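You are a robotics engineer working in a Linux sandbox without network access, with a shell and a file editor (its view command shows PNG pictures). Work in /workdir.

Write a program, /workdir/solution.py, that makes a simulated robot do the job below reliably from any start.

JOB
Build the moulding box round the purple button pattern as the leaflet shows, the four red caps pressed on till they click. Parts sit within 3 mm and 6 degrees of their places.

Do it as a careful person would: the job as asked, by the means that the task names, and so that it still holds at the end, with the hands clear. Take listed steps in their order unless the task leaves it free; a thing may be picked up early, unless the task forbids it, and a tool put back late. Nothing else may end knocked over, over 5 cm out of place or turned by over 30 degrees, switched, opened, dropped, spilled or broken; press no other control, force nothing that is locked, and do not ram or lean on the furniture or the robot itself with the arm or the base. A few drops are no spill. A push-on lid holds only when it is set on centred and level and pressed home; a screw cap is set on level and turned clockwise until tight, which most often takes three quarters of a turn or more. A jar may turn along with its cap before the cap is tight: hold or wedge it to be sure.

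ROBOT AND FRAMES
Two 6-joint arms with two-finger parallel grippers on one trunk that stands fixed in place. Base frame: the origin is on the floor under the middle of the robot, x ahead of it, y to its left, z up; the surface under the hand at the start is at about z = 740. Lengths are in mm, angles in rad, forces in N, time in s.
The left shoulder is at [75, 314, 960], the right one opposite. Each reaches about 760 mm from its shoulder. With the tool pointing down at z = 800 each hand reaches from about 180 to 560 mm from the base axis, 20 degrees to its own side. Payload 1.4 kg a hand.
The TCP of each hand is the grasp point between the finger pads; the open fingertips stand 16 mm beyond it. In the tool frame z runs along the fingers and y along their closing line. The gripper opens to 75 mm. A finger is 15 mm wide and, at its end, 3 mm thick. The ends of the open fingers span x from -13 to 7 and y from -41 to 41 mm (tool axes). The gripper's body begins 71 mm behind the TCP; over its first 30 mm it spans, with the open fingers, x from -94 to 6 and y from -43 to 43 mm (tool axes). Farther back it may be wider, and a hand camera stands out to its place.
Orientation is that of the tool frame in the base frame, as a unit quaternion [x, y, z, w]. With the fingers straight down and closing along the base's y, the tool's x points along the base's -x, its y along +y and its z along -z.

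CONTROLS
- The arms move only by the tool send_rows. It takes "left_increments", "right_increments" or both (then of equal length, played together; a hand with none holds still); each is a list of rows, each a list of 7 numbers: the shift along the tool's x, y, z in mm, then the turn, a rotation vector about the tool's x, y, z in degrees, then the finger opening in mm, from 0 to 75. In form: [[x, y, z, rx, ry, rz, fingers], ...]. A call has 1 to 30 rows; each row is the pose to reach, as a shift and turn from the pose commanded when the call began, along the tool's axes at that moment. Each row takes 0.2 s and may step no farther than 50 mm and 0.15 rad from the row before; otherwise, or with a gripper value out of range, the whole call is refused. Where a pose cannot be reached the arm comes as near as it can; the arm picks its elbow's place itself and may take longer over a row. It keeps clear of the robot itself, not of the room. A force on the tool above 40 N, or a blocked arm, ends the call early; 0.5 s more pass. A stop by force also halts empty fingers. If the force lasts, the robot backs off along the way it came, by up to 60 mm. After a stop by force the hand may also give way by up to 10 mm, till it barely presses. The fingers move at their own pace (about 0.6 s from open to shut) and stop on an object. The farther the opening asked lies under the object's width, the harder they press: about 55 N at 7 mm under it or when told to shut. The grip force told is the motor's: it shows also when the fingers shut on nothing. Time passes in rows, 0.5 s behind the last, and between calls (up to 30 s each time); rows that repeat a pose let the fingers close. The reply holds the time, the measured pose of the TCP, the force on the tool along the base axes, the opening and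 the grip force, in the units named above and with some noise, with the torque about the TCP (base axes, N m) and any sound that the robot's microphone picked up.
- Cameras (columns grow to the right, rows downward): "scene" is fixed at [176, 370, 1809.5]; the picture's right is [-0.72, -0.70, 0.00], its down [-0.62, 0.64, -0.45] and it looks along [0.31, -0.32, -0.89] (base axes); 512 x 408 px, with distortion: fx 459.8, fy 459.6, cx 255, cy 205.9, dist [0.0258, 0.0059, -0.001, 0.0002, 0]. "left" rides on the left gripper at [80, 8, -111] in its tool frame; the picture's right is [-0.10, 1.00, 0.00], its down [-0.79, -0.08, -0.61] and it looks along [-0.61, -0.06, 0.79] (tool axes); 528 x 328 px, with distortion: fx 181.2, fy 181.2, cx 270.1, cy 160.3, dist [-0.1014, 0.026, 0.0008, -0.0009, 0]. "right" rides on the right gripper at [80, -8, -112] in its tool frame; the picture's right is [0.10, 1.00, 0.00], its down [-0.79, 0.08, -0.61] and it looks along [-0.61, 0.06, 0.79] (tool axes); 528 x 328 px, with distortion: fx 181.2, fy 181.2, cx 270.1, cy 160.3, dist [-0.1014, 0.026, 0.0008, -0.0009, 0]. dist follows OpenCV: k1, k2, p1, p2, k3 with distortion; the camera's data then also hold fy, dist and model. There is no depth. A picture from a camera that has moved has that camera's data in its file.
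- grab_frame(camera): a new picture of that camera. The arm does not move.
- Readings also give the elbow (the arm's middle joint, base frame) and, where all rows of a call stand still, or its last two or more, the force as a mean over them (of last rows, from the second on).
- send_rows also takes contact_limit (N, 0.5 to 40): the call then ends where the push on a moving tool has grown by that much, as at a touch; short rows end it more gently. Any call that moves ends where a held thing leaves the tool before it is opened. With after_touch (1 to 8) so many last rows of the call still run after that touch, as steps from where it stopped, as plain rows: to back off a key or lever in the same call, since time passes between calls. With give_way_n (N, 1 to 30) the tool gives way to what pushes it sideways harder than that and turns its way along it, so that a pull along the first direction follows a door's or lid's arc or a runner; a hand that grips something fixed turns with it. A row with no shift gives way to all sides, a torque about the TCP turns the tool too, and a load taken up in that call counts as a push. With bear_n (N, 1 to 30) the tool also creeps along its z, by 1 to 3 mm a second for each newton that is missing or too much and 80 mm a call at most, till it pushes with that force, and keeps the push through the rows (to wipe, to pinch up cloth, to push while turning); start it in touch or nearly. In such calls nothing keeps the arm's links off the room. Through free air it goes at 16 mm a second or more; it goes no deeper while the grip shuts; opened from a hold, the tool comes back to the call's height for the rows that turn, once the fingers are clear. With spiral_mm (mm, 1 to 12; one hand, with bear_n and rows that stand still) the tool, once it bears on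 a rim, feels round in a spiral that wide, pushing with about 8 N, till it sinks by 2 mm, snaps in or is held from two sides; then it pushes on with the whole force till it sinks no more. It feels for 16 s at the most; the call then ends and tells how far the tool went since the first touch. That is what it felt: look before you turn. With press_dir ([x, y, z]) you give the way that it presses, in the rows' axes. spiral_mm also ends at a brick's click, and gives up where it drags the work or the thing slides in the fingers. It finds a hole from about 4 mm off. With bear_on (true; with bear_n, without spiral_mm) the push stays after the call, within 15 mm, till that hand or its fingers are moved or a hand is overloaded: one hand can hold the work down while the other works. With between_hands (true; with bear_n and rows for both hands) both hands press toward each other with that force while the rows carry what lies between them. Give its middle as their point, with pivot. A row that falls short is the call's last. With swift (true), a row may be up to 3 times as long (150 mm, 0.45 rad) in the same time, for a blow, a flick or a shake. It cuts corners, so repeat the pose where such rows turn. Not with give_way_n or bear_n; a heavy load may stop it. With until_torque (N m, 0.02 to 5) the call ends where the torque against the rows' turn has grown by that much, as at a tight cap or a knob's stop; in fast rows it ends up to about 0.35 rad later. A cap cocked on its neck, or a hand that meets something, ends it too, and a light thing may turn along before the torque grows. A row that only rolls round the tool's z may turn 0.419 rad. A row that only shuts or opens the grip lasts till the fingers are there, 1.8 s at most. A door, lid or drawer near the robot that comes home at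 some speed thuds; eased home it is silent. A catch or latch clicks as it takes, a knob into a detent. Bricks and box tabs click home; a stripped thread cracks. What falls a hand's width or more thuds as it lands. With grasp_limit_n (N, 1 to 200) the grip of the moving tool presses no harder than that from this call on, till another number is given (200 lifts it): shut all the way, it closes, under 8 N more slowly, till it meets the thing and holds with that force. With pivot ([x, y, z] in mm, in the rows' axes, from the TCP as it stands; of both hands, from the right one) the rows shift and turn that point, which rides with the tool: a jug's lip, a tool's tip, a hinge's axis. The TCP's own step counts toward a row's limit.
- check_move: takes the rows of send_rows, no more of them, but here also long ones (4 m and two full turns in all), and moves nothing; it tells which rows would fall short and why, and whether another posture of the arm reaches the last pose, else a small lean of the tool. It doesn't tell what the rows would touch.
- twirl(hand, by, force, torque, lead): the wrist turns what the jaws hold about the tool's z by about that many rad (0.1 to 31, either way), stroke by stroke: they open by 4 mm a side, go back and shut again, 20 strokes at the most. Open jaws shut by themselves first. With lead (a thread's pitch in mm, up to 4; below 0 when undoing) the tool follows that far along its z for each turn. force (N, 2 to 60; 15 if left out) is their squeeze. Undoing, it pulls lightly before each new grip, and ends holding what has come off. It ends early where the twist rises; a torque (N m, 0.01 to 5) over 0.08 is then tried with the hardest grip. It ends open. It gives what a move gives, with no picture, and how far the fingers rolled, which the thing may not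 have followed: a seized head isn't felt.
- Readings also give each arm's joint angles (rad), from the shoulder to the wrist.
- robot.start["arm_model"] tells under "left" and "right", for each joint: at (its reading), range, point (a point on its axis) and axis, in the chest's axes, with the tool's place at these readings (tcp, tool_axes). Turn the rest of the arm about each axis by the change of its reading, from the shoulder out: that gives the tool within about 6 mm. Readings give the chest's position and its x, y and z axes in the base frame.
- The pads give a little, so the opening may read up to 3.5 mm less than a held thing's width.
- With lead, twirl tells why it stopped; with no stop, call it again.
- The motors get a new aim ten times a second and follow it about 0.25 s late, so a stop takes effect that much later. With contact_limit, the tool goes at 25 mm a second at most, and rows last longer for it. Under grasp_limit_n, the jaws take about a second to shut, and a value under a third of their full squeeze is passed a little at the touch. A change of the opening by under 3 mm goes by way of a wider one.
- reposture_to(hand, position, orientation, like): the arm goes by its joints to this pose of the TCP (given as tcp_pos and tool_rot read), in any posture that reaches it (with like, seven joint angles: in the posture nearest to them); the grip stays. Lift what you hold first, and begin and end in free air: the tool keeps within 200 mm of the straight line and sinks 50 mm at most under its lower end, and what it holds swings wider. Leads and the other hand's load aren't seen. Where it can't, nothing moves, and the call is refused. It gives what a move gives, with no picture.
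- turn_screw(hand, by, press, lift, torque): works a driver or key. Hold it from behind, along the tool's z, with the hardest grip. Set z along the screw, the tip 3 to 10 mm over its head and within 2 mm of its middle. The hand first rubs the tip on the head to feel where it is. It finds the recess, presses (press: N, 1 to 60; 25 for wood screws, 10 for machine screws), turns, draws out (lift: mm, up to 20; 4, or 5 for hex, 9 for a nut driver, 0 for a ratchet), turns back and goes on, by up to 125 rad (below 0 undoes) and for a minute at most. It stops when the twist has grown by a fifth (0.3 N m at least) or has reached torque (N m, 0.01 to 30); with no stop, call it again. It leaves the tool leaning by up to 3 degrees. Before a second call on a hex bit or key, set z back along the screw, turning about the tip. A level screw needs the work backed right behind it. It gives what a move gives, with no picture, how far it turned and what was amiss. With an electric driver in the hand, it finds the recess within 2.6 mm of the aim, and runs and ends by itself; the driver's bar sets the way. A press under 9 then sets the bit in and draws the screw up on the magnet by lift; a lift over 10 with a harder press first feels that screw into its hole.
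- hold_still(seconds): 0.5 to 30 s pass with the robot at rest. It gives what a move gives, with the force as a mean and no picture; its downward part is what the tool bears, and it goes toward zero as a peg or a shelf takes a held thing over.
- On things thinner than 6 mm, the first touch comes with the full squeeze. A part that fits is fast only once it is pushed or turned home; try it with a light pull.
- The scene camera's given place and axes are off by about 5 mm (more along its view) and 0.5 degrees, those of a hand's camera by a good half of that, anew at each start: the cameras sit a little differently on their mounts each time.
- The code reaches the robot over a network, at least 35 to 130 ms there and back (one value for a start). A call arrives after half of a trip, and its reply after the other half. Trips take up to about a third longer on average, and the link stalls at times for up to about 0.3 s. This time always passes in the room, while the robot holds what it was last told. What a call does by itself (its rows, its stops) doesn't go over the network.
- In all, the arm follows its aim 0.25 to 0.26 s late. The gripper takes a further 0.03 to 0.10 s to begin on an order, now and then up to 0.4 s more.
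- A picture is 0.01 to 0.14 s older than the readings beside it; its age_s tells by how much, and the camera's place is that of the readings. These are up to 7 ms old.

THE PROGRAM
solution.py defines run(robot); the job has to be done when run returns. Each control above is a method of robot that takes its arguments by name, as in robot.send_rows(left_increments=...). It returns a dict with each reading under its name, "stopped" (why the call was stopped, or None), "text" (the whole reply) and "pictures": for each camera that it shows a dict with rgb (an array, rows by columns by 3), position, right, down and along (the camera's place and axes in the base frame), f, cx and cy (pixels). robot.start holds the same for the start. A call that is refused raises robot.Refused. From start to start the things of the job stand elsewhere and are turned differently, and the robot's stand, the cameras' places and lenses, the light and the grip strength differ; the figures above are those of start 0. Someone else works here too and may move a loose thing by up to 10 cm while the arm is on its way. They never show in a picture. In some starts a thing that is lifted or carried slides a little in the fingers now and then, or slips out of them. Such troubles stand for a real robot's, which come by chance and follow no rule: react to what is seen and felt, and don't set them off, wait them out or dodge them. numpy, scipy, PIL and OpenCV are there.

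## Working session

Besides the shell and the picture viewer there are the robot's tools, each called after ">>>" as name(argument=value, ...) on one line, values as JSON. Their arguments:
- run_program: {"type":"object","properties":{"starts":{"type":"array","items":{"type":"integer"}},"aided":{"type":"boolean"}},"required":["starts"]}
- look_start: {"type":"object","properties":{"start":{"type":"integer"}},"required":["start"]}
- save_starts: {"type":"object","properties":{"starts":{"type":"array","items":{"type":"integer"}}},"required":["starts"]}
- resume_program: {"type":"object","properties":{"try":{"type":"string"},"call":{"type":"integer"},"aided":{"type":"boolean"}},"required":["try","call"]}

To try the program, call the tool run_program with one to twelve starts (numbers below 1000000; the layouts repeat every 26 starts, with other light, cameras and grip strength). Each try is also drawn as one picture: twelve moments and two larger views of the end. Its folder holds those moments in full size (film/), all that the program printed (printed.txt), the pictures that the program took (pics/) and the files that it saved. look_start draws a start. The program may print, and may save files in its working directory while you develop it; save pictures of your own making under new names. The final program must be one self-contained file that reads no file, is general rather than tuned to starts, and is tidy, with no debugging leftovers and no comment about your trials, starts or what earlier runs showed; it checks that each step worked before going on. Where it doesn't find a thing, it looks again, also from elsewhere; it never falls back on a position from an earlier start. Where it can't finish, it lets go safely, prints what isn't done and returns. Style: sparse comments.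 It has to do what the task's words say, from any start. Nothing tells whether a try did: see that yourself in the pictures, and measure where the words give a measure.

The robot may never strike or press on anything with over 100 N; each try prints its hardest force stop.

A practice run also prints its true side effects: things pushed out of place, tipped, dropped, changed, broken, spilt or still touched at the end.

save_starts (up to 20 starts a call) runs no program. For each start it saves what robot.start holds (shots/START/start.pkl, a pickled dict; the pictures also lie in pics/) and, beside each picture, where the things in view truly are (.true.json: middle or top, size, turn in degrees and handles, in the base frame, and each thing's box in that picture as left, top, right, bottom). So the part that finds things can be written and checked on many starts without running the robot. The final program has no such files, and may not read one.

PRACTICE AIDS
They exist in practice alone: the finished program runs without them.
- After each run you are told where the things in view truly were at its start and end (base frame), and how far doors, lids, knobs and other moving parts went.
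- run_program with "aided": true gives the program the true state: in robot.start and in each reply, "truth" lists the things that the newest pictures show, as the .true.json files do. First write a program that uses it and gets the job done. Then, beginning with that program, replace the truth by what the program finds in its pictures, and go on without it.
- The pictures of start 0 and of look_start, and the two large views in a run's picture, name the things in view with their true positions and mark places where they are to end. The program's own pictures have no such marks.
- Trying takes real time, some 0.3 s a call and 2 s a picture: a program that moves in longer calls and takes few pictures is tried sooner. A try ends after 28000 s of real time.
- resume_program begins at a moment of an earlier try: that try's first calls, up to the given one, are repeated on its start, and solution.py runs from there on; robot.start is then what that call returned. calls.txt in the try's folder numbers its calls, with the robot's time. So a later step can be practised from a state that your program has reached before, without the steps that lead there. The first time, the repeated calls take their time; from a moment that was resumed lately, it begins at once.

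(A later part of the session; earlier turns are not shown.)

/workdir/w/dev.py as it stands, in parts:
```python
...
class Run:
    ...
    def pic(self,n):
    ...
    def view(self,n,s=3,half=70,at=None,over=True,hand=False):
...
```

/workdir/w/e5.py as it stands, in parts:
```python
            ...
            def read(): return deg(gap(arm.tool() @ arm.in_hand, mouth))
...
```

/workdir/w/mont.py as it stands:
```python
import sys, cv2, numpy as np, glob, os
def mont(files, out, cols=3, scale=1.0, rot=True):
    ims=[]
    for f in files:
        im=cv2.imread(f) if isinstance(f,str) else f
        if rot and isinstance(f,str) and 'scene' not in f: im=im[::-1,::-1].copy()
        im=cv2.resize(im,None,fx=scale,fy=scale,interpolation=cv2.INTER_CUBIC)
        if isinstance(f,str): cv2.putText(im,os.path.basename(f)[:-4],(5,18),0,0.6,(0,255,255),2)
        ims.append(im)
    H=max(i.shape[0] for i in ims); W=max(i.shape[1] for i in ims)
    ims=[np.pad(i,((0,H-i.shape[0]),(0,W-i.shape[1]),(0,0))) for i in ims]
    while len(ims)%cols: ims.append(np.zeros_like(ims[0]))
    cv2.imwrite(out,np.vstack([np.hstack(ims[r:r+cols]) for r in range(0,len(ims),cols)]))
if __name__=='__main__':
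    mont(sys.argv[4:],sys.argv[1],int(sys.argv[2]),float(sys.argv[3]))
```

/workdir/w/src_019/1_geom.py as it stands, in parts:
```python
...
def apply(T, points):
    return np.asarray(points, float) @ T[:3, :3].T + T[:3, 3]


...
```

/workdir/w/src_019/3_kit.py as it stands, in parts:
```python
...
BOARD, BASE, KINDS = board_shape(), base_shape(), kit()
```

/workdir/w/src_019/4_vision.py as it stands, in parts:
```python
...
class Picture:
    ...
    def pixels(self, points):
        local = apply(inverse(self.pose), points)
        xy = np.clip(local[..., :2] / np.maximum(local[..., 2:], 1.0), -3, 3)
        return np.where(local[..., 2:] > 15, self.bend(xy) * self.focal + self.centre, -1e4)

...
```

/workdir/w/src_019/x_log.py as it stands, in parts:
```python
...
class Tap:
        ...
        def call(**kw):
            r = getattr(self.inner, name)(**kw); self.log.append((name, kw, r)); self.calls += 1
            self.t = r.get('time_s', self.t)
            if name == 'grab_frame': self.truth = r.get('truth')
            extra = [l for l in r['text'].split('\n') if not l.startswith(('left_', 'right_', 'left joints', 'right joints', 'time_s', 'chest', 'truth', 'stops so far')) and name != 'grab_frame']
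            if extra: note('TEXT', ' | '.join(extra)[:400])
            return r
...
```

```bash
cd /workdir; cat w/v2.py; sed -n '/^\[36 /,/^\[56 /p' runs/019_start26/trace.txt | grep -E "gauge|wide|SLID|FEEL|ALIGN|PECK" | cut -c1-150;  sed -n '/^\[100 /,/^\[141 /p' runs/019_start33/trace.txt | grep -E "gauge|wide|SLID|FEEL|ALIGN|PECK|DELIV|shut" | cut -c1-150
```

```text
"""v2.py run:call:kind:half ... (relocates the part and overlays it)"""
exec(open('/workdir/w/dev.py').read())
ims=[]; R={}
for a in sys.argv[1:]:
    name,n,kind,half=a.split(':'); kind=kind.replace('_',' '); half=int(half); r=R.get(name) or R.setdefault(name,Run(name)); p=r.pic(int(n))
    bench=Bench(); bench.parts=[Part(KINDS[k],T) for k,T,s in p.k['parts'] if T is not None]
    part=min((q for q in bench.parts if q.kind.name==kind),key=lambda q:norm(q.middle-p.tool[:3,3]))
    fit=bench.measure(part,[p],spread_of((5,5,0.6),(2,2,10)),(WIDE,NARROW)); s=max(1,round(180/half))
    for over in (0,1):
        im=overlay(p,bench.bodies(part)+[Body(part.kind.shape,part.pose if over else shifted(part.pose,-999*Z),True)]+p.robot,s,part.middle,half) if over else r.view(int(n),s,half,part.middle,False)
        im=cv2.resize(im,(360,360)); cv2.putText(im,f'{name[-7:]} {n} {fit.quality:.2f}',(4,350),0,0.6,(0,255,255),2); ims.append(im)
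mont(ims,'/workdir/w/a.png',4)
[37 96s] gauge 0.98 0.99 96 [ 1.03 -0.11 -1.32  0.37 -1.06 -0.21]
[39 99s] gauge 0.87 0.99 131 [ 0.08 -0.16 -0.71  0.64 -1.38 -0.39]
[42 109s] gauge 0.78 0.80 132 [-0.13  0.04  0.03  0.39  1.1  -0.39]
[42 109s]   wide 0.79 0.79 131 [-0.13 -0.04 -0.09  0.81  1.09 -0.38]
[44 112s] gauge 0.75 0.76 129 [-0.09  0.01  0.25  0.04  0.98 -0.27]
[44 112s]   wide 0.81 0.92 134 [ 0.01 -4.62  2.73  5.16  0.82 -0.38]
[44 112s] SLID [ 0.01 -4.62  2.73  5.16  0.82 -0.38]
[44 112s] ALIGN [ 3.2   0.45 -1.81 -5.18 -0.8  -0.  ]
[51 120s] gauge 0.67 0.93 142 [ 0.15  0.05 -0.19  0.07  0.43 -0.16]
[51 120s] ALIGN [ 0.32  0.29 -1.36 -0.63 -1.21  0.19]
[52 121s] PECK 0 0 read [ 1.48 -1.85  5.8 ]
[55 124s] gauge 0.78 0.92 134 [-0.03  1.09 -1.11 -0.54  0.59  0.25]
[55 124s] FEEL [ 0.6  -1.73  5.11 -0.89  1.08 -0.12] read [ 1.1  -1.77  5.84]
[105 212s] shut 0.73 14.70 16
[106 212s] gauge 0.94 0.86 35 [-0.13 -0.07 -0.02  0.02  0.04  0.01]
[108 214s] gauge 1.00 1.00 34 [-0.46 -0.08  0.17  0.    0.02  0.  ]
[108 214s] DELIVER True [-0. 54. 20.] tilt 0.00 lean 11.95 depth 6.80
[112 232s] gauge 0.65 0.78 37 [-0.07  0.24 -0.   -0.01 -0.01 -0.  ]
[112 232s]   wide 0.58 0.61 31 [-0.14  0.   -0.18 -6.37  1.06 -0.05]
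[114 234s] gauge 0.74 0.77 35 [ 0.06 -0.02 -0.04  0.01 -0.04  0.  ]
[114 234s]   wide 0.68 0.91 38 [ 0.39  2.17 -5.44 -2.33  0.35  0.01]
[114 234s] SLID [ 0.39  2.17 -5.44 -2.33  0.35  0.01]
[114 234s] ALIGN [-0.48 -0.77  7.1   2.14 -0.36  0.25]
[118 239s] gauge 0.75 0.94 32 [-0.06  0.18  0.17 -0.16  0.05  0.01]
[118 239s] ALIGN [-0.    0.    1.07  1.75 -0.59  0.52]
[119 241s] PECK 0 0 read [-2.04  0.69 -4.83]
[122 244s] gauge 0.90 0.80 30 [ 0.16 -0.09 -0.06  0.06 -0.09 -0.02]
[122 244s]   wide 0.82 0.91 33 [ 0.1  -0.03 -0.36  0.97 -0.22 -0.03]
[122 244s] FEEL [-1.32 -2.75 -5.47 -2.26  1.07 -0.7 ] read [-1.03 -2.41 -5.06]
[139 308s] shut 0.69 14.70 16
[140 308s] gauge 0.45 0.61 31 [-0.21 -1.38 -0.24 -0.1   0.04  0.  ]
[140 308s]   wide 0.69 0.94 29 [-0.14 -2.34  3.22 -4.14  0.41 -0.04]
[140 308s] SLID [-0.14 -2.34  3.22 -4.14  0.41 -0.04]
[142 311s] gauge 0.79 0.97 34 [-0.08  0.13  0.2  -0.17  0.02 -0.  ]
[142 311s] DELIVER True [ 0. 54. 20.] tilt 0.00 lean 20.06 depth 6.80
[144 313s] gauge 0.79 1.00 39 [-0.01 -0.14  0.21 -0.25  0.01 -0.  ]
[146 315s] gauge 0.88 1.00 41 [ 0.02 -0.46  0.02 -0.16  0.01  0.01]
[146 315s] ALIGN [ 2.97  0.4   4.72 -0.23 -0.95 -0.08]
[151 320s] gauge 0.93 0.97 40 [-0.05 -0.24  0.18 -0.27  0.03 -0.01]
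[151 320s] ALIGN [-0.28 -0.84 -0.22 -0.68 -0.12  1.03]
[154 322s] gauge 0.97 0.97 40 [-0.09 -0.28  0.16 -0.27  0.04 -0.01]
[154 322s] ALIGN [-0.34  0.1  -0.66 -0.43 -0.02  1.23]
[155 324s] PECK 0 0 read [-0.43 -0.7  -0.83]
[158 328s] gauge 0.78 0.97 36 [-0.02 -0.24  0.08 -0.15  0.02  0.  ]
[158 328s] FEEL [ 0.02 -4.28 -4.71 -0.61  0.43 -1.29] read [ 0.45 -4.31 -4.75]
[161 332s] gauge 0.97 1.00 39 [-0.02 -0.28  0.17 -0.25  0.03 -0.  ]
[161 332s] ALIGN [ 2.78  1.37  0.65 -0.08 -0.94  0.11]
[164 334s] gauge 0.90 1.00 41 [-0.03 -0.48  0.   -0.17  0.03  0.  ]
[164 334s] ALIGN [-0.39 -0.02  2.51 -0.8   0.05  0.18]
[165 336s] PECK 0 0.80 read [-0.44 -2.36 -2.16]
[168 339s] gauge 0.76 0.82 34 [-0.03 -0.06  0.09 -0.13  0.03  0.  ]
[168 339s]   wide 0.57 0.97 28 [-0.03 -0.4   0.38 -1.91  0.33  0.02]
[168 339s] SLID [-0.03 -0.4   0.38 -1.91  0.33  0.02]
[168 339s] FEEL [-0.45 -5.63 -4.39 -2.62  1.12 -0.27] read [-0.22 -4.98 -4.34]
[171 343s] gauge 0.98 1.00 42 [ 0.05  0.06  0.01 -0.07  0.01  0.  ]
[171 343s] ALIGN [ 2.25  0.95  3.97  0.19 -0.77  0.  ]
[177 349s] gauge 0.90 0.95 41 [-0.01  0.17  0.19 -0.19  0.02 -0.01]
[177 349s] ALIGN [-0.23 -0.2  -1.19 -0.2  -0.07  1.31]
[178 351s] PECK 0 -0.80 read [-2.62 -1.19 -2.  ]
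[181 354s] gauge 0.82 1.00 38 [ 0.03  0.1   0.   -0.07  0.   -0.  ]
[181 354s] FEEL [-1.03 -5.11 -4.46 -1.44  0.53 -1.3 ] read [-1.24 -4.67 -4.93]
[184 358s] gauge 0.98 1.00 42 [-0.    0.14  0.05 -0.11  0.02 -0.01]
[184 358s] ALIGN [ 1.94 -0.31  3.63  0.21 -0.78  0.07]
[187 360s] gauge 0.98 1.00 43 [ 0.03 -0.01 -0.02 -0.07  0.    0.  ]
[187 360s] ALIGN [-0.15 -0.07  2.    0.15 -0.18  0.64]
[188 362s] PECK 1.50 0 read [-2.34 -3.84 -4.18]
[191 366s] gauge 0.77 1.00 35 [ 0.06  0.18  0.13 -0.13  0.02 -0.  ]
[191 366s] FEEL [-0.93 -5.5  -4.29 -1.78  0.95 -0.52] read [-1.18 -5.95 -4.78]
[194 369s] gauge 0.91 1.00 43 [ 0.04 -0.02 -0.03 -0.08 -0.    0.  ]
[194 369s] ALIGN [ 5.09  1.54  5.86  0.04 -1.21  0.14]
[197 372s] gauge 0.86 1.00 37 [-0.02  0.13 -0.   -0.08  0.02 -0.01]
[197 372s] ALIGN [-1.16 -0.74  2.14 -0.97 -0.01  0.5 ]
[201 376s] gauge 0.90 0.98 40 [ 0.    0.12  0.1  -0.14  0.02 -0.01]
[201 376s] ALIGN [-0.33  0.58  1.25 -0.48 -0.06  0.86]
[205 379s] gauge 0.93 1.00 41 [-0.04  0.06 -0.01 -0.1   0.03 -0.01]
[205 379s] ALIGN [-0.81 -0.05  1.75 -0.74  0.12  0.99]
[208 382s] gauge 0.98 1.00 42 [-0.02  0.03 -0.01 -0.09  0.01 -0.  ]
[208 382s] ALIGN [ 0.03 -0.41  1.95 -0.87  0.06  1.19]
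[209 384s] PECK -1.50 0 read [0.13 1.33 0.13]
[212 387s] gauge 0.77 0.89 35 [ 0.01  0.3   0.1  -0.11  0.03 -0.01]
[212 387s] FEEL [-0.17 -4.23 -4.42 -1.17  0.41 -1.31] read [-0.19 -3.86 -4.43]
[215 391s] gauge 0.83 0.98 42 [-0.03  0.1   0.05 -0.13  0.03 -0.01]
[215 391s] ALIGN [ 2.2   0.34  6.8  -0.07 -0.67  0.06]
[218 394s] gauge 0.93 0.95 40 [ 0.01  0.18  0.14 -0.15  0.02 -0.01]
[218 394s] ALIGN [-0.52 -0.36  0.78 -0.47 -0.2   0.87]
[220 395s] gauge 0.95 1.00 40 [-0.01  0.18  0.14 -0.16  0.02 -0.01]
[220 395s] ALIGN [-0.42 -0.26  0.8  -0.38 -0.14  1.  ]
[221 397s] PECK 0 1.70 read [-1.57 -3.56 -5.58]
[223 398s] gauge 0.80 0.97 35 [ 0.03  0.23  0.08 -0.09  0.03 -0.  ]
[223 398s] FEEL [-0.94 -4.27 -4.43 -0.9   1.17 -1.07] read [-1.4  -4.25 -4.7 ]
[226 402s] gauge 0.90 0.93 40 [ 0.02  0.14  0.1  -0.13  0.04 -0.  ]
[226 402s] ALIGN [ 1.35  1.58  4.81 -0.05 -0.6   0.16]
[230 405s] gauge 0.88 0.98 42 [ 0.02  0.06 -0.   -0.09  0.01 -0.  ]
[230 405s] ALIGN [-0.86 -0.18  2.06 -0.75  0.04  1.1 ]
[232 406s] gauge 0.88 0.98 42 [-0.    0.14  0.02 -0.1   0.02 -0.01]
[232 406s] ALIGN [-0.29  0.02  1.87 -0.62 -0.02  1.29]
[233 408s] PECK 0 -1.70 read [-3.89 -2.22 -2.48]
[236 412s] gauge 0.73 0.91 33 [ 0.01  0.34  0.02 -0.06 -0.   -0.01]
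[236 412s] FEEL [-2.93 -5.95 -3.5  -1.84  0.95 -1.15] read [-3.22 -6.03 -3.75]
[239 416s] gauge 0.81 0.95 42 [-0.09  0.19 -0.04 -0.06  0.03 -0.01]
[239 416s] ALIGN [ 3.13  0.55  8.4  -0.06 -1.08  0.05]
[246 423s] gauge 0.88 1.00 42 [ 0.02  0.03 -0.07  0.03  0.02  0.  ]
[246 423s] ALIGN [-0.99 -0.07  2.1  -0.65  0.11  1.85]
[248 424s] gauge 0.98 0.98 42 [-0.05  0.12 -0.07 -0.04  0.03 -0.01]
[248 424s] ALIGN [-0.34 -0.07  2.06 -0.57  0.05  2.02]
[249 426s] PECK 3 0 read [-2.47 -4.74 -5.28]
[252 429s] gauge 0.77 0.94 35 [-0.01  0.29  0.09 -0.12  0.01 -0.01]
[252 429s] FEEL [-1.05 -5.51 -4.46 -0.95  0.54 -1.92] read [-2.02 -6.77 -5.19]
[255 433s] gauge 0.93 1.00 43 [-0.02  0.02  0.02 -0.12  0.02 -0.  ]
[255 433s] ALIGN [ 3.23  3.    6.55 -0.01 -0.58  0.27]
[258 436s] gauge 0.90 0.93 41 [-0.05  0.35  0.03 -0.07 -0.   -0.01]
[258 436s] ALIGN [-0.57 -0.61  0.18 -1.43 -0.03  0.98]
[260 437s] gauge 0.93 1.00 40 [-0.08  0.31  0.17 -0.17  0.03 -0.02]
[260 437s] ALIGN [-0.    0.06 -0.34 -1.11 -0.07  1.25]
[261 439s] PECK -3 0 read [ 0.23  1.57 -0.17]
[264 442s] gauge 0.86 0.98 43 [ 0.    0.06 -0.03 -0.07  0.01 -0.  ]
[264 442s] FEEL [ 1.42  1.15  1.07 -0.46  0.77 -0.9 ] read [ 0.1  -1.4   0.22]
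[265 445s] DELIVER True [ 0.   54.   21.37] tilt 10.00 lean 28.23 depth 6.80
[267 449s] gauge 0.95 0.95 41 [-0.03  0.26  0.29 -0.28 -0.03  0.  ]
[269 450s] gauge 0.90 0.93 41 [-0.01  0.26  0.31 -0.29 -0.03  0.  ]
[269 450s] ALIGN [ 2.26  0.98 -1.46 -0.04 -0.72  0.27]
[272 453s] gauge 1.00 0.95 41 [-0.04  0.22  0.26 -0.28 -0.03 -0.  ]
[272 453s] ALIGN [-0.23 -0.24 -0.09 -0.65 -0.01  0.18]
[273 455s] PECK 0 0 read [-1.63 -2.15 -2.72]
[276 458s] gauge 0.86 0.86 37 [ 0.02  0.31  0.05 -0.09 -0.02  0.  ]
[276 458s] FEEL [-0.27 -5.24 -4.79 -1.58  0.61 -0.35] read [-0.72 -5.64 -4.79]
[279 462s] gauge 0.83 0.90 42 [ 0.06  0.09  0.16 -0.19 -0.03  0.01]
[279 462s] ALIGN [ 2.49  0.67  8.26 -0.06 -0.69  0.21]
[284 467s] gauge 0.88 1.00 42 [ 0.07  0.06  0.13 -0.17 -0.02  0.  ]
[284 467s] ALIGN [-0.1   0.36  2.52 -0.6  -0.08  1.36]
[285 469s] PECK 0 0.80 read [-1.39 -2.9  -3.34]
[288 472s] gauge 0.76 0.85 33 [-0.01  0.5   0.   -0.04 -0.01 -0.  ]
[288 472s]   wide 0.74 0.88 35 [ 0.    0.37 -1.32 -1.99  0.04  0.02]
[288 472s] FEEL [-0.15 -5.87 -4.82 -1.67  0.64 -1.54] read [-0.55 -6.02 -5.06]
[291 476s] gauge 0.95 0.98 41 [-0.02  0.26  0.27 -0.28 -0.03 -0.  ]
[291 476s] ALIGN [ 3.63  1.57 -0.52  0.33 -0.68  0.24]
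[294 478s] gauge 0.98 0.98 42 [-0.01  0.24  0.27 -0.27 -0.02 -0.  ]
[294 478s] ALIGN [ 0.09  0.04  1.   -0.39 -0.09 -0.3 ]
[295 480s] PECK 0 -0.80 read [-3.1  -2.85 -2.76]
[298 484s] gauge 0.85 0.91 34 [ 0.02  0.37  0.02 -0.06 -0.01  0.  ]
[298 484s] FEEL [-0.09 -6.01 -4.72 -2.34  0.48  0.11] read [-0.81 -6.16 -4.83]
[301 487s] gauge 0.98 0.98 41 [-0.03  0.22  0.29 -0.29 -0.03  0.  ]
[301 487s] ALIGN [ 2.74 -0.67 -2.03  0.34 -1.23 -0.31]
[305 490s] gauge 0.95 0.95 41 [-0.02  0.26  0.29 -0.28 -0.03 -0.  ]
[305 490s] ALIGN [-0.6   0.03 -2.45  0.5   0.05  0.24]
[309 494s] gauge 0.98 0.98 41 [-0.03  0.21  0.3  -0.29 -0.03 -0.01]
[309 494s] ALIGN [-0.57 -0.17 -1.97  0.3   0.1   0.29]
[311 495s] gauge 0.98 0.98 42 [-0.03  0.23  0.24 -0.26 -0.03 -0.01]
[311 495s] ALIGN [ 0.02 -0.12 -1.89  0.3   0.02  0.4 ]
[312 497s] PECK 1.50 0 read [-3.02 -3.52 -2.74]
[315 500s] gauge 0.69 0.82 29 [-0.02  0.57 -0.01 -0.03 -0.01 -0.  ]
[315 500s]   wide 0.75 0.81 28 [ 0.09  0.62  0.02 -0.32  0.    0.01]
[315 500s] FEEL [-1.21 -7.95 -4.34 -3.11  0.45 -0.67] read [-1.49 -7.9  -4.02]
[318 504s] gauge 0.98 1.00 41 [-0.    0.21  0.26 -0.27 -0.03  0.  ]
[318 504s] ALIGN [ 4.79  1.71  0.39  0.12 -1.07  0.33]
[321 507s] gauge 0.98 0.98 42 [ 0.1   0.08  0.23 -0.23 -0.04  0.  ]
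[321 507s] ALIGN [-0.91 -0.01  2.19 -0.79  0.15 -0.22]
[323 508s] gauge 0.95 0.95 42 [ 0.07  0.14  0.27 -0.25 -0.02  0.  ]
[323 508s] ALIGN [-0.48 -0.09  2.19 -0.75  0.01 -0.24]
[325 510s] gauge 1.00 0.98 41 [ 0.05  0.17  0.27 -0.27 -0.03  0.  ]
[325 510s] ALIGN [-0.34  0.06  2.1  -0.65  0.   -0.23]
[326 512s] PECK -1.50 0 read [-0.6  -1.86 -1.76]
[329 515s] gauge 0.80 0.83 41 [-0.01  0.36  0.15 -0.18 -0.01 -0.  ]
[329 515s]   wide 0.69 0.94 35 [ 0.08 -0.44 -2.21  2.63 -0.03 -0.03]
[329 515s] FEEL [-0.22 -4.75 -4.6  -2.01  0.96  0.02] read [-0.57 -5.25 -4.06]
[332 519s] gauge 0.79 0.90 43 [ 0.06  0.05  0.14 -0.18 -0.03  0.01]
[332 519s] ALIGN [ 1.36 -0.59  7.97  0.01 -0.74 -0.21]
[338 525s] gauge 0.93 0.93 42 [ 0.04  0.11  0.24 -0.25 -0.03  0.  ]
[338 525s] ALIGN [-0.79  0.02  2.05  0.02 -0.01  1.24]
[340 526s] gauge 0.98 0.95 42 [ 0.07  0.08  0.23 -0.25 -0.03  0.  ]
[340 526s] ALIGN [-0.09  0.08  2.11  0.03 -0.08  1.37]
[341 528s] PECK 0 1.70 read [-1.22 -4.67 -5.56]
[343 529s] gauge 0.80 0.85 41 [ 0.03  0.27  0.15 -0.17 -0.01  0.  ]
[343 529s] FEEL [-0.34 -4.95 -4.71 -1.45  0.74 -1.58] read [-0.9  -4.95 -4.9 ]
[346 533s] gauge 0.79 0.93 43 [ 0.04  0.07  0.16 -0.19 -0.02  0.01]
[346 533s] ALIGN [ 2.52  1.12  7.74 -0.22 -0.85  0.24]
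[351 538s] gauge 0.98 0.95 42 [ 0.01  0.24  0.25 -0.25 -0.02 -0.  ]
[351 538s] ALIGN [-0.26 -0.49  1.56 -1.08 -0.21  1.63]
[353 540s] gauge 0.98 0.95 42 [-0.01  0.24  0.27 -0.27 -0.01 -0.  ]
[353 540s] ALIGN [-0.11 -0.2   1.29 -0.98 -0.25  1.61]
[354 542s] PECK 0 -1.70 read [-2.66 -0.12 -1.75]
[357 545s] gauge 0.81 0.80 36 [-0.03  0.39  0.07 -0.12 -0.   -0.01]
[357 545s]   wide 0.59 0.83 29 [-0.03 -0.61 -3.62  2.68 -0.13 -0.02]
[357 545s] FEEL [-0.49 -5.37 -4.76 -1.87  0.64 -1.77] read [-1.27 -5.73 -5.26]
[360 549s] gauge 0.95 0.93 41 [-0.07  0.42  0.27 -0.25 -0.01 -0.01]
[360 549s] ALIGN [ 2.71  0.37 -2.15  0.09 -1.14  0.26]
[365 553s] gauge 0.93 0.90 42 [-0.03  0.37  0.28 -0.26 -0.02 -0.01]
[365 553s] ALIGN [-0.56 -0.18 -0.71 -0.32 -0.1   0.36]
[369 557s] gauge 0.98 0.98 41 [-0.03  0.34  0.25 -0.25 -0.03 -0.  ]
[369 557s] ALIGN [-0.31 -0.13 -0.49 -0.38 -0.02  0.55]
[370 558s] PECK 3 0 read [-3.67 -4.9  -3.49]
[373 562s] gauge 0.68 0.75 28 [-0.01  0.53 -0.   -0.03  0.   -0.01]
[373 562s]   wide 0.75 0.73 28 [-0.03  0.73 -1.56 -1.69 -0.    0.03]
[373 562s] FEEL [-2.81 -8.01 -4.23 -2.13  1.01 -0.6 ] read [-3.6  -8.88 -4.09]
[376 566s] gauge 0.81 0.98 42 [ 0.06  0.06  0.18 -0.21 -0.03  0.01]
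[376 566s] ALIGN [ 4.71  4.2   8.49  0.37 -1.08  0.32]
[384 575s] gauge 0.98 0.98 42 [ 0.03  0.28  0.18 -0.2  -0.04 -0.  ]
[384 575s] ALIGN [-1.05 -1.43  1.39 -1.28  0.1   1.31]
[386 576s] gauge 0.93 0.95 40 [-0.    0.2   0.27 -0.27 -0.02 -0.  ]
[386 576s] ALIGN [-0.09 -0.15  0.18 -0.72 -0.08  1.41]
[387 578s] PECK -3 0 read [-0.05  0.49 -1.  ]
[390 582s] gauge 0.78 0.85 41 [-0.08  0.38  0.13 -0.19  0.01 -0.01]
[390 582s] FEEL [ 0.01 -2.92 -2.14 -3.11  1.39 -1.28] read [-0.73 -4.5  -1.62]
[391 584s] DELIVER True [-0.   54.   21.37] tilt 10.00 lean 8.11 depth 6.80
[393 589s] gauge 0.80 0.89 40 [-0.1   0.44  0.24 -0.14  0.03 -0.01]
[395 590s] gauge 0.82 0.95 38 [-0.21  0.17 -0.21  0.06 -0.02 -0.03]
[395 590s] ALIGN [ 4.26 -0.35  7.47 -0.35 -1.13 -0.1 ]
[400 596s] gauge 0.80 0.95 40 [ 0.03  0.56  0.2  -0.03 -0.03 -0.02]
[400 596s] ALIGN [-1.61 -0.62 -2.3  -0.73 -0.32  1.24]
[402 597s] gauge 0.80 0.90 41 [ 0.01  0.54  0.27 -0.06 -0.   -0.01]
[402 597s] ALIGN [ 0.1  -0.3  -2.68 -0.55 -0.66  1.5 ]
[403 599s] PECK 0 0 read [-3.07 -2.96 -4.76]
[406 602s] gauge 0.74 1.00 34 [ 0.06  0.03 -0.12  0.04 -0.04 -0.01]
[406 602s] FEEL [-3.06 -4.45 -4.74 -1.14  1.95 -1.48] read [-4.05 -6.08 -4.6 ]
[409 606s] gauge 0.81 0.86 37 [-0.05  0.58  0.32 -0.13  0.02 -0.01]
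[409 606s] ALIGN [ 3.03 -0.98 -2.67 -0.04 -1.03  0.19]
[412 608s] gauge 0.82 0.95 40 [-0.02  0.54  0.25 -0.09 -0.01 -0.02]
[412 608s] ALIGN [-1.08 -0.38 -1.11  0.11 -0.01  0.22]
[420 616s] gauge 0.82 0.90 40 [-0.01  0.57  0.25 -0.09 -0.01 -0.02]
[420 616s] ALIGN [-0.84  0.07 -1.06  0.15  0.1   0.73]
[423 618s] gauge 0.85 0.90 39 [ 0.01  0.58  0.21 -0.04 -0.02 -0.02]
[423 618s] ALIGN [-0.41 -0.19 -0.87 -0.02  0.07  0.76]
[424 620s] PECK 0 0.80 read [-1.59 -2.94 -4.9 ]
[427 623s] gauge 0.71 0.89 35 [ 0.09  0.05 -0.09  0.04 -0.04 -0.  ]
[427 623s] FEEL [-1.14 -4.13 -5.32 -1.68  1.17 -0.7 ] read [-2.46 -6.19 -5.46]
[430 627s] gauge 0.90 0.95 40 [-0.08  0.17 -0.15  0.04 -0.01 -0.01]
[430 627s] ALIGN [ 1.08 -2.03  7.33 -0.25 -0.44 -0.12]
[434 631s] gauge 0.84 0.95 38 [-0.13  0.37  0.07 -0.07  0.01 -0.02]
[434 631s] ALIGN [-0.66 -0.41  1.06  0.37 -0.49  0.42]
[436 632s] gauge 0.93 0.98 41 [-0.12  0.39  0.07 -0.06  0.   -0.02]
[436 632s] ALIGN [ 0.02 -0.24  1.07  0.47 -0.65  0.54]
[437 634s] PECK 0 -0.80 read [-3.31 -2.83 -5.73]
[439 635s] gauge 0.67 0.97 33 [ 0.07  0.13 -0.09  0.06 -0.02 -0.  ]
[439 635s] FEEL [-2.99 -4.45 -4.73 -1.64  1.57 -0.6 ] read [-2.68 -3.48 -4.8 ]
[442 639s] gauge 0.75 0.95 40 [ 0.04 -0.09 -0.17  0.01 -0.04 -0.01]
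[442 639s] ALIGN [ 2.11  2.28 10.9   0.06 -0.35  0.26]
[447 644s] gauge 0.80 0.93 40 [-0.12  0.45  0.23 -0.12  0.04 -0.02]
[447 644s] ALIGN [-0.37 -0.89  1.13 -1.02 -0.3   1.45]
[449 646s] gauge 0.82 0.95 40 [-0.09  0.43  0.22 -0.11  0.03 -0.01]
[449 646s] ALIGN [-0.1  -0.24  0.96 -0.83 -0.31  1.67]
[450 648s] PECK 1.50 0 read [-3.44 -3.15 -5.51]
[452 648s] gauge 0.65 0.97 34 [-0.02 -0.16 -0.35  0.13 -0.05 -0.01]
[452 648s] FEEL [-3.02 -4.32 -4.84  0.56  1.15 -1.83] read [-3.27 -4.06 -5.73]
[455 652s] gauge 0.83 0.88 41 [-0.09  0.45  0.26 -0.13  0.03 -0.02]
[455 652s] ALIGN [ 4.6   2.02 -1.49 -0.13 -0.85  0.86]
[461 657s] gauge 0.85 0.95 41 [ 0.04  0.65  0.15  0.03 -0.04 -0.02]
[461 657s] ALIGN [-1.36 -0.25  0.7  -1.18  0.48  0.14]
[465 661s] gauge 0.86 0.92 37 [ 0.07  0.6   0.25 -0.01 -0.02 -0.01]
[465 661s] ALIGN [-0.3   0.1   0.41 -1.09  0.21  0.1 ]
[466 663s] PECK -1.50 0 read [-0.05  0.06 -0.62]
[469 666s] gauge 0.74 0.97 35 [-0.06  0.05 -0.24  0.07 -0.04 -0.01]
[469 666s] FEEL [-1.51 -4.21 -5.   -0.58  0.82 -0.21] read [-1.78 -4.3  -4.62]
[472 670s] gauge 0.72 1.00 40 [ 0.06 -0.09 -0.22  0.08 -0.03 -0.  ]
[472 670s] ALIGN [ 2.24  2.66  9.91  0.   -0.63  0.21]
[477 675s] gauge 0.78 0.85 40 [-0.01  0.58  0.13 -0.   -0.02 -0.02]
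[477 675s] ALIGN [-0.36 -1.35  1.64 -1.13 -0.33  1.6 ]
[479 676s] gauge 0.81 0.92 36 [-0.06  0.44  0.25 -0.12  0.02 -0.01]
[479 676s] ALIGN [ 0.    0.19  1.13 -0.58 -0.43  1.8 ]
[480 678s] PECK 0 1.70 read [-1.32 -2.85 -5.6 ]
[482 679s] gauge 0.69 0.94 35 [ 0.1  -0.16 -0.17  0.05 -0.05 -0.  ]
[482 679s] FEEL [-0.86 -4.13 -5.17  0.    1.17 -1.91] read [-1.08 -3.82 -5.53]
[485 683s] gauge 0.70 0.90 40 [-0.15  0.22 -0.31  0.17 -0.04 -0.02]
[485 683s] ALIGN [ 1.81  2.    9.54 -0.26 -0.29  0.27]
[490 688s] gauge 0.86 0.92 37 [-0.06  0.52  0.18 -0.05  0.   -0.01]
[490 688s] ALIGN [-0.17 -0.94  1.72 -1.12 -0.22  1.43]
[493 690s] gauge 0.80 0.93 40 [-0.1   0.47  0.25 -0.13  0.03 -0.02]
[493 690s] ALIGN [-0.35 -0.24  1.53 -0.91 -0.1   1.82]
[494 692s] PECK 0 -1.70 read [-4.69 -2.26 -5.3 ]
[497 695s] gauge 0.74 0.97 34 [ 0.07 -0.01 -0.13  0.05 -0.04 -0.01]
[497 695s] FEEL [-4.45 -4.43 -4.87 -0.94  1.64 -1.85] read [-5.27 -6.14 -5.26]
[500 699s] gauge 0.78 1.00 41 [-0.03 -0.01 -0.29  0.12 -0.03 -0.01]
[500 699s] ALIGN [ 2.83 -1.56  9.1  -0.16 -0.79 -0.11]
[503 702s] gauge 0.83 0.93 41 [-0.07  0.36  0.29 -0.16  0.05 -0.01]
[503 702s] ALIGN [ 0.11 -0.62 -2.16  0.26 -0.95  0.79]
[506 704s] gauge 0.80 0.95 40 [-0.12  0.37  0.23 -0.14  0.04 -0.02]
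[506 704s] ALIGN [-0.33  0.13 -2.18  0.5  -0.65  1.47]
[507 706s] PECK 3 0 read [-2.94 -3.61 -5.52]
[509 707s] gauge 0.73 0.97 33 [ 0.03 -0.1  -0.24  0.09 -0.05 -0.01]
[509 707s] FEEL [-2.15 -4.41 -4.99 -0.57  1.25 -1.49] read [-2.2  -4.11 -5.41]
[512 711s] gauge 0.86 1.00 42 [-0.08  0.03 -0.34  0.15 -0.03 -0.01]
[512 711s] ALIGN [ 4.2   4.43  9.4  -0.15 -0.75  0.45]
[516 715s] gauge 0.80 0.93 40 [-0.03  0.6   0.28 -0.07  0.   -0.01]
[516 715s] ALIGN [-0.13 -1.47  0.24 -1.68  0.35  0.28]
[520 718s] gauge 0.85 0.93 40 [-0.05  0.66  0.13  0.02 -0.03 -0.02]
[520 718s] ALIGN [-0.48  0.07 -0.14 -1.34  0.37  0.14]
[522 720s] gauge 0.85 0.98 40 [ 0.06  0.67  0.23  0.02 -0.03 -0.01]
[522 720s] ALIGN [-0.16  0.   -0.19 -1.38  0.29  0.12]
[523 722s] PECK -3 0 read [ 0.51  2.13 -0.22]
[526 725s] gauge 0.85 0.95 39 [-0.12  0.18 -0.22  0.09 -0.02 -0.02]
[526 725s] FEEL [ 0.62  0.81 -0.34  0.11  0.56  0.15] read [-0.42 -1.7   0.11]
[527 728s] DELIVER False [-170.  335.    0.] tilt 0.00 lean 18.39 depth 0
[530 739s] gauge 0.93 0.95 40 [ 0.4   0.2   0.19 -0.06  0.02  0.01]
[531 739s] gauge 0.93 0.93 40 [ 0.42  0.12  0.14 -0.03 -0.02  0.02]
[531 739s] ALIGN [ 2.22  4.17  5.98  0.47 -0.85  0.16]
[535 744s] gauge 0.95 0.90 40 [ 0.42  0.17  0.26 -0.08  0.04  0.01]
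[535 744s] ALIGN [ 0.1  -0.53  3.61  0.06 -0.66  1.87]
[555 788s] shut 0.98 14.60 16
[556 788s] gauge 0.87 0.76 45 [-0.07  0.12 -0.04 -0.02  0.01  0.01]
[556 788s]   wide 0.83 0.71 24 [-0.05 -0.34 -0.16 -1.23 -0.11  0.02]
[558 791s] gauge 1.00 0.43 43 [ 0.   -0.18 -0.1  -0.04 -0.05  0.  ]
[558 791s]   wide 1.00 0.64 42 [ 0.02 -0.33 -0.21 -3.38 -0.38  0.01]
[558 791s] DELIVER True [-0. 54. 20.] tilt 0.00 lean 29.37 depth 6.80
[560 798s] gauge 0.60 0.51 40 [-0.08  0.09 -0.22 -0.03 -0.    0.  ]
[560 798s]   wide 0.62 0.54 39 [-0.03  0.25 -0.29 -2.21 -0.09  0.02]
[562 800s] gauge 0.61 0.53 44 [-0.05  0.09 -0.05 -0.01 -0.01 -0.  ]
[562 800s]   wide 0.54 0.64 48 [-0.1   1.33  0.17 -8.49 -0.34 -0.03]
[562 800s] ALIGN [ 2.15 -1.13 -3.31 -0.71 -0.86  0.19]
[568 806s] gauge 0.45 0.51 40 [-0.07  0.16 -0.22 -0.02 -0.01  0.  ]
[568 806s]   wide 0.67 0.79 55 [ -0.08   3.65   1.08 -13.79  -0.34  -0.23]
[568 806s] SLID [ -0.08   3.65   1.08 -13.79  -0.34  -0.23]
[568 806s] ALIGN [ 0.59 -1.02 -2.92 13.3   0.32  0.9 ]
[577 818s] gauge 0.94 0.96 47 [ 0.02 -0.32  0.31  0.04  0.01 -0.  ]
[577 818s] ALIGN [ 0.77 -0.26  1.83  0.66  1.32  0.5 ]
[583 823s] gauge 0.85 0.91 47 [ 0.01 -0.29  0.3   0.03 -0.    0.  ]
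[583 823s] ALIGN [ 0.55 -0.22  1.57  0.62  1.32 -0.57]
[585 824s] gauge 0.87 0.94 47 [-0.02 -0.31  0.27  0.02  0.01  0.  ]
[585 824s] ALIGN [ 0.51 -0.12  1.5   0.64  1.3  -0.74]
[587 828s] PECK 0 0 read [-0.34  0.07 -4.34]
[590 831s] gauge 0.96 0.93 45 [ 0.02 -0.12  0.51  0.14  0.03 -0.  ]
[590 831s] FEEL [ 0.03  0.22 -3.12 -0.27 -0.86  0.81] read [-0.16  0.04 -3.66]
[591 833s] DELIVER True [-0.   54.   20.69] tilt 5.00 lean 20.77 depth 6.79
[593 836s] gauge 0.91 0.80 46 [-0.03 -0.4   0.36 -0.01  0.02 -0.  ]
[593 836s]   wide 0.88 0.95 42 [ 0.02 -2.84 -1.71  4.53  0.2  -0.03]
[593 836s] SLID [ 0.02 -2.84 -1.71  4.53  0.2  -0.03]
[593 836s] DELIVER True [-0. 54. 20.] tilt 0.00 lean 20.16 depth 6.80
[595 839s] gauge 0.82 0.80 45 [ 0.07  0.24  0.02  0.09 -0.04 -0.  ]
[595 839s]   wide 0.80 0.79 41 [ 0.11 -0.05 -0.45 -2.83 -0.66  0.  ]
[597 842s] gauge 0.93 0.98 41 [ 0.01  0.29  0.13  0.13  0.05 -0.  ]
[597 842s] ALIGN [ 2.98 -1.53  5.73 -0.43 -1.03  0.06]
[600 845s] gauge 0.86 0.95 43 [-0.02  0.01 -0.07  0.03 -0.02 -0.  ]
[600 845s] ALIGN [-0.01  0.35  1.3  -0.17 -0.66  0.24]
[601 847s] PECK 0 0 read [-0.11 -0.85 -6.42]
[603 848s] gauge 0.96 0.96 45 [ 0.01  0.32  0.05  0.12  0.07 -0.  ]
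[603 848s] FEEL [ 0.12 -1.28 -5.54  0.27  1.05 -0.37] read [ 0.01 -0.57 -6.01]
```

```bash
cd /workdir; cat > w/v3.py <<'E'
"""v3.py scale half cols run:call[:p|o|b] ..."""
exec(open('/workdir/w/dev.py').read())
s,half,cols=map(int,sys.argv[1:4]); ims=[]; R={}
for a in sys.argv[4:]:
    name,n,*m=a.split(':'); m=m[0] if m else 'b'
    if name not in R: R={name:Run(name)}
    for o in ([False] if 'p' in m else [True] if 'o' in m else [False,True]): ims.append(R[name].view(int(n),s,half,None,o,'h' in m))
mont(ims,'/workdir/w/a.png',cols)
E
python3 w/v3.py 6 28 6 019_start33:108 019_start33:112 019_start33:114 019_start33:122 019_start33:140 019_start33:142 019_start33:154 019_start33:158 019_start33:568
```

```text
(no output)
```

View /workdir/w/a.png

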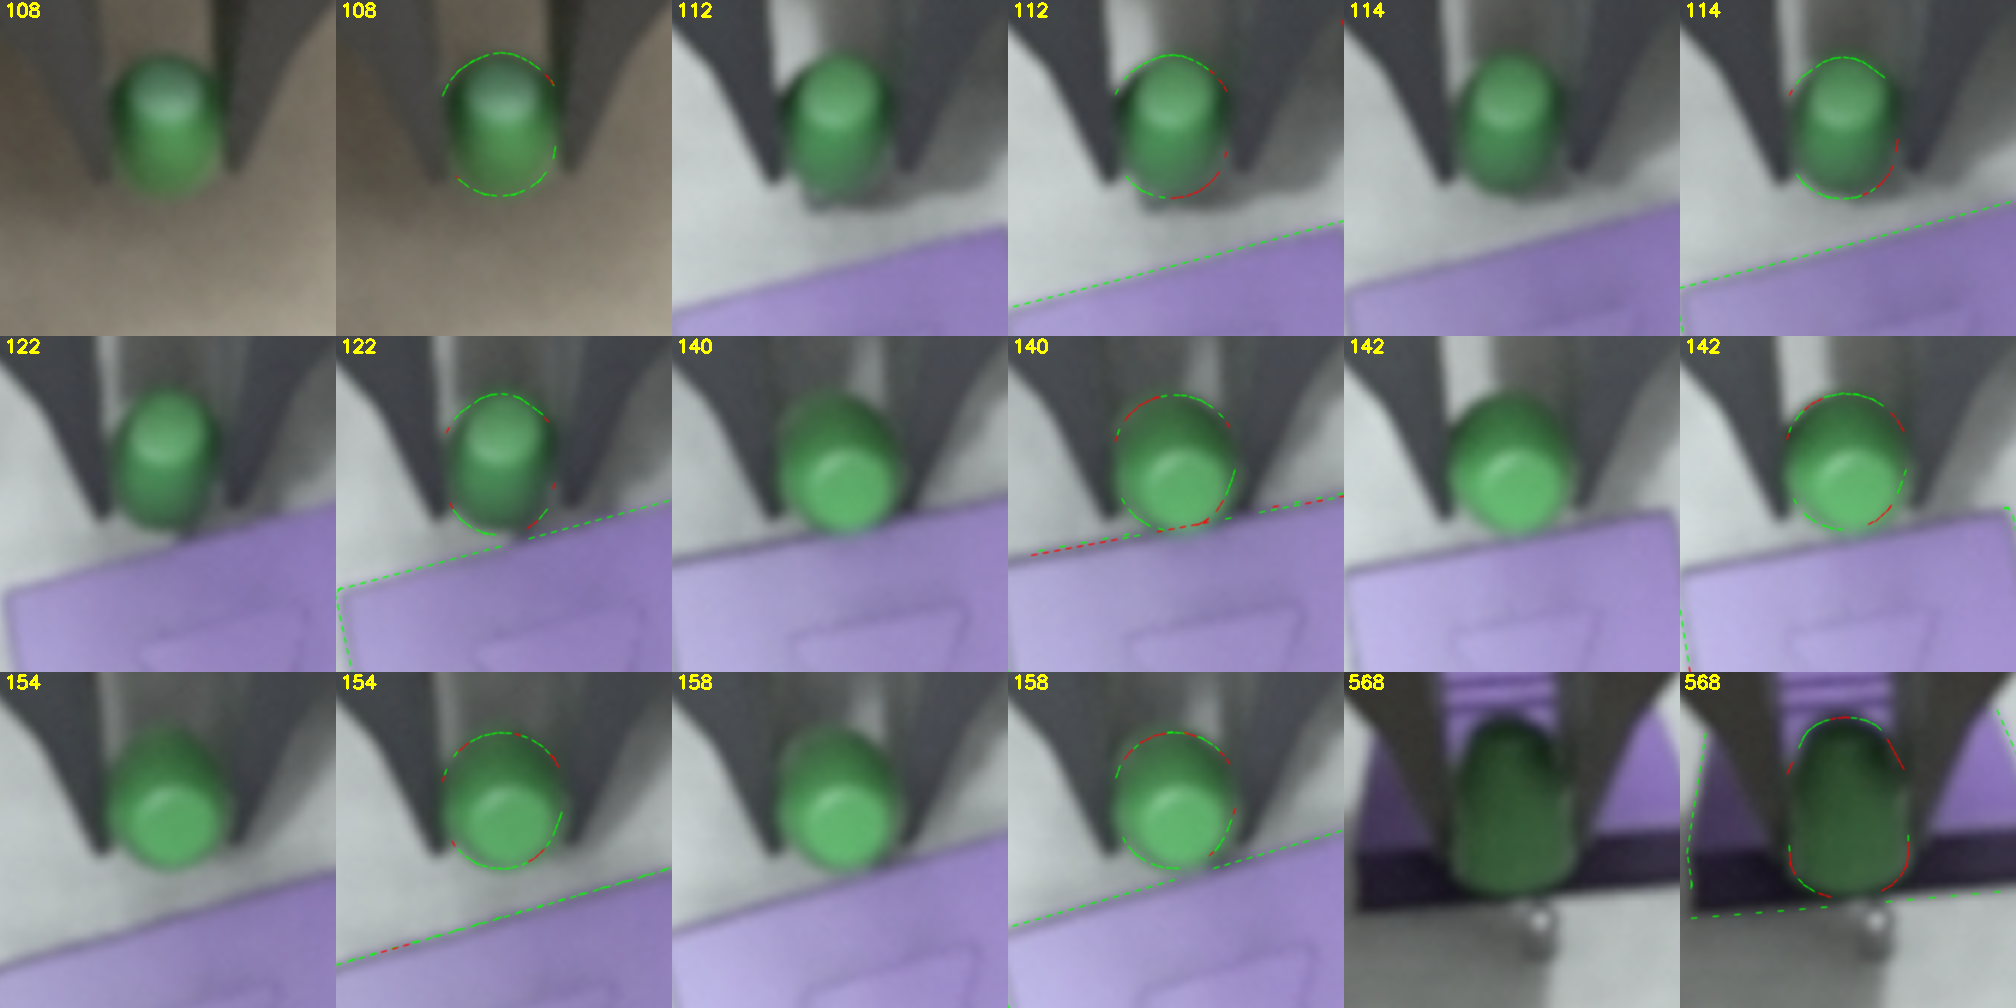

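```bash
cd /workdir; cat > w/sl.py <<'E'
exec(open('/workdir/w/dev.py').read())
import re
out=[]
for f in sorted(glob.glob('/workdir/runs/01[89]_*/trace.txt')):
    name=f.split('/')[3]; lines=open(f).read().split('\n'); ev=[]; prev=None; seq=[]
    for l in lines:
        m=re.match(r'\[(\d+) ',l)
        if not m: continue
        n=int(m.group(1))
        if '] shut ' in l: seq.append([])
        if '] gauge' in l and seq: seq[-1].append(n)
    r=Run(name)
    for s in seq:
        s=s[:14]
        if not s or s[0] not in r.kept or not r.kept[s[0]]['held']: continue
        pics=[r.pic(n) for n in s]
        rec=dict(run=name,calls=s,pics=[])
        for n,p in zip(s,pics):
            d=list(r.log[n-r.first][2]['pictures'].values())[0]
            rec['pics'].append((dict(d,rgb=np.uint8(d['rgb'])),p.k,p.truth))
        out.append(rec)
    del r
pickle.dump(out,open('/workdir/w/holds.pkl','wb')); print(len(out),sum(len(o['calls']) for o in out))
E
python3 w/sl.py; ls -la w/holds.pkl; grep -H SLID runs/018_*/trace.txt runs/019_start{26,32,37,41,44,51}/trace.txt | sed 's/runs.//;s/.trace.txt//'
```

```text
137 1124
-rw-r--r-- 1 agent agent 585980744 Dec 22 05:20 w/holds.pkl
018_start12:[335 587s] SLID [ 2.78 -0.24 -2.17  0.17  5.22  0.03]
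018_start12:[382 662s] SLID [ 0.4   0.43 -1.15 -4.32  5.02 -0.  ]
018_start12:[403 693s] SLID [ 2.14  0.45 -1.12 -1.36  5.27  0.06]
018_start3:[276 463s] SLID [-0.9   0.04 -3.19 -0.96 -0.32 -0.28]
019_start26:[44 112s] SLID [ 0.01 -4.62  2.73  5.16  0.82 -0.38]
019_start26:[1013 1558s] SLID [ 0.93 -0.91 -0.48 -0.38 -0.28 -0.01]
019_start26:[1087 1674s] SLID [-0.53  0.32 -0.61 -0.39 -0.42 -0.  ]
019_start26:[1103 1690s] SLID [-0.98  0.66  0.05 -7.6  -8.9   0.11]
019_start32:[237 406s] SLID [-2.75  0.04 -0.16  0.53 -3.48 -0.27]
019_start32:[257 450s] SLID [-0.78 -0.23  0.55 -0.77  0.25 -1.29]
019_start32:[530 796s] SLID [-1.4  -0.22  2.11 -0.86  1.77 -1.29]
019_start44:[75 188s] SLID [-0.09 -4.26 -1.94  2.85  0.23  0.07]
019_start44:[158 290s] SLID [-1.28 -0.55  3.65  4.71  0.34  1.75]
019_start44:[302 454s] SLID [ 1.77  5.16 -5.73 -8.86  0.54 -3.79]
019_start44:[311 465s] SLID [ 0.58 -5.33 -1.76  6.52 -0.18  2.38]
019_start44:[328 498s] SLID [-1.45  4.86 -4.17 -2.57 -0.32  0.34]
019_start44:[484 794s] SLID [ 0.21  0.47 -5.17  2.19 -0.38  0.04]
019_start44:[712 1181s] SLID [ 0.37  0.38  0.29  0.67 -0.91  0.02]
019_start44:[913 1518s] SLID [ 6.68 -0.02  1.63 -0.08 -0.73  0.07]
019_start51:[321 550s] SLID [ 3.22  2.12 -1.57 -1.47  2.73  0.03]
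019_start51:[454 743s] SLID [ 11.24 -11.08   1.28  -0.68   4.42  -0.82]
```

```bash
cd /workdir; rm w/holds.pkl; cat > w/v4.py <<'E'
"""v4.py run:call ...: the gauge picture before and the one at the call, and their difference"""
exec(open('/workdir/w/dev.py').read())
ims=[]; R={}
for a in sys.argv[1:]:
    name,n=a.split(':'); n=int(n)
    if name not in R: R={name:Run(name)}
    r=R[name]; m=max(k for k in r.kept if k<n and r.kept[k]['held'])
    kind=KINDS[r.kept[n]['held'][0]]; half=30 if kind.radius<20 else 80
    p=r.pic(m); at=apply(p.held.pose,kind.middle); c=np.round(p.pixels(at)); two=[]
    for k in (m,n):
        q=r.pic(k); im=cv2.getRectSubPix(np.uint8(255*(np.clip(q.raw,0,255)/255)**0.7)[:,:,::-1].copy(),(2*half,2*half),tuple(c))
        two.append(cv2.resize(im,(330,330),interpolation=cv2.INTER_CUBIC)[::-1,::-1].copy())
    g=[cv2.cvtColor(t,cv2.COLOR_BGR2GRAY) for t in two]; two.append(np.dstack([g[0],g[0],g[1]]))
    cv2.putText(two[0],f'{name[-7:]} {m}',(4,20),0,0.6,(0,255,255),2); cv2.putText(two[1],f'{n}',(4,20),0,0.6,(0,255,255),2); ims+=two
mont(ims,'/workdir/w/a.png',6)
E
python3 w/v4.py 018_start12:335 018_start3:276 019_start26:44 019_start32:237 019_start32:530 019_start44:75 019_start44:484 019_start44:913 019_start51:321 019_start51:454
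```

```text
(no output)
```

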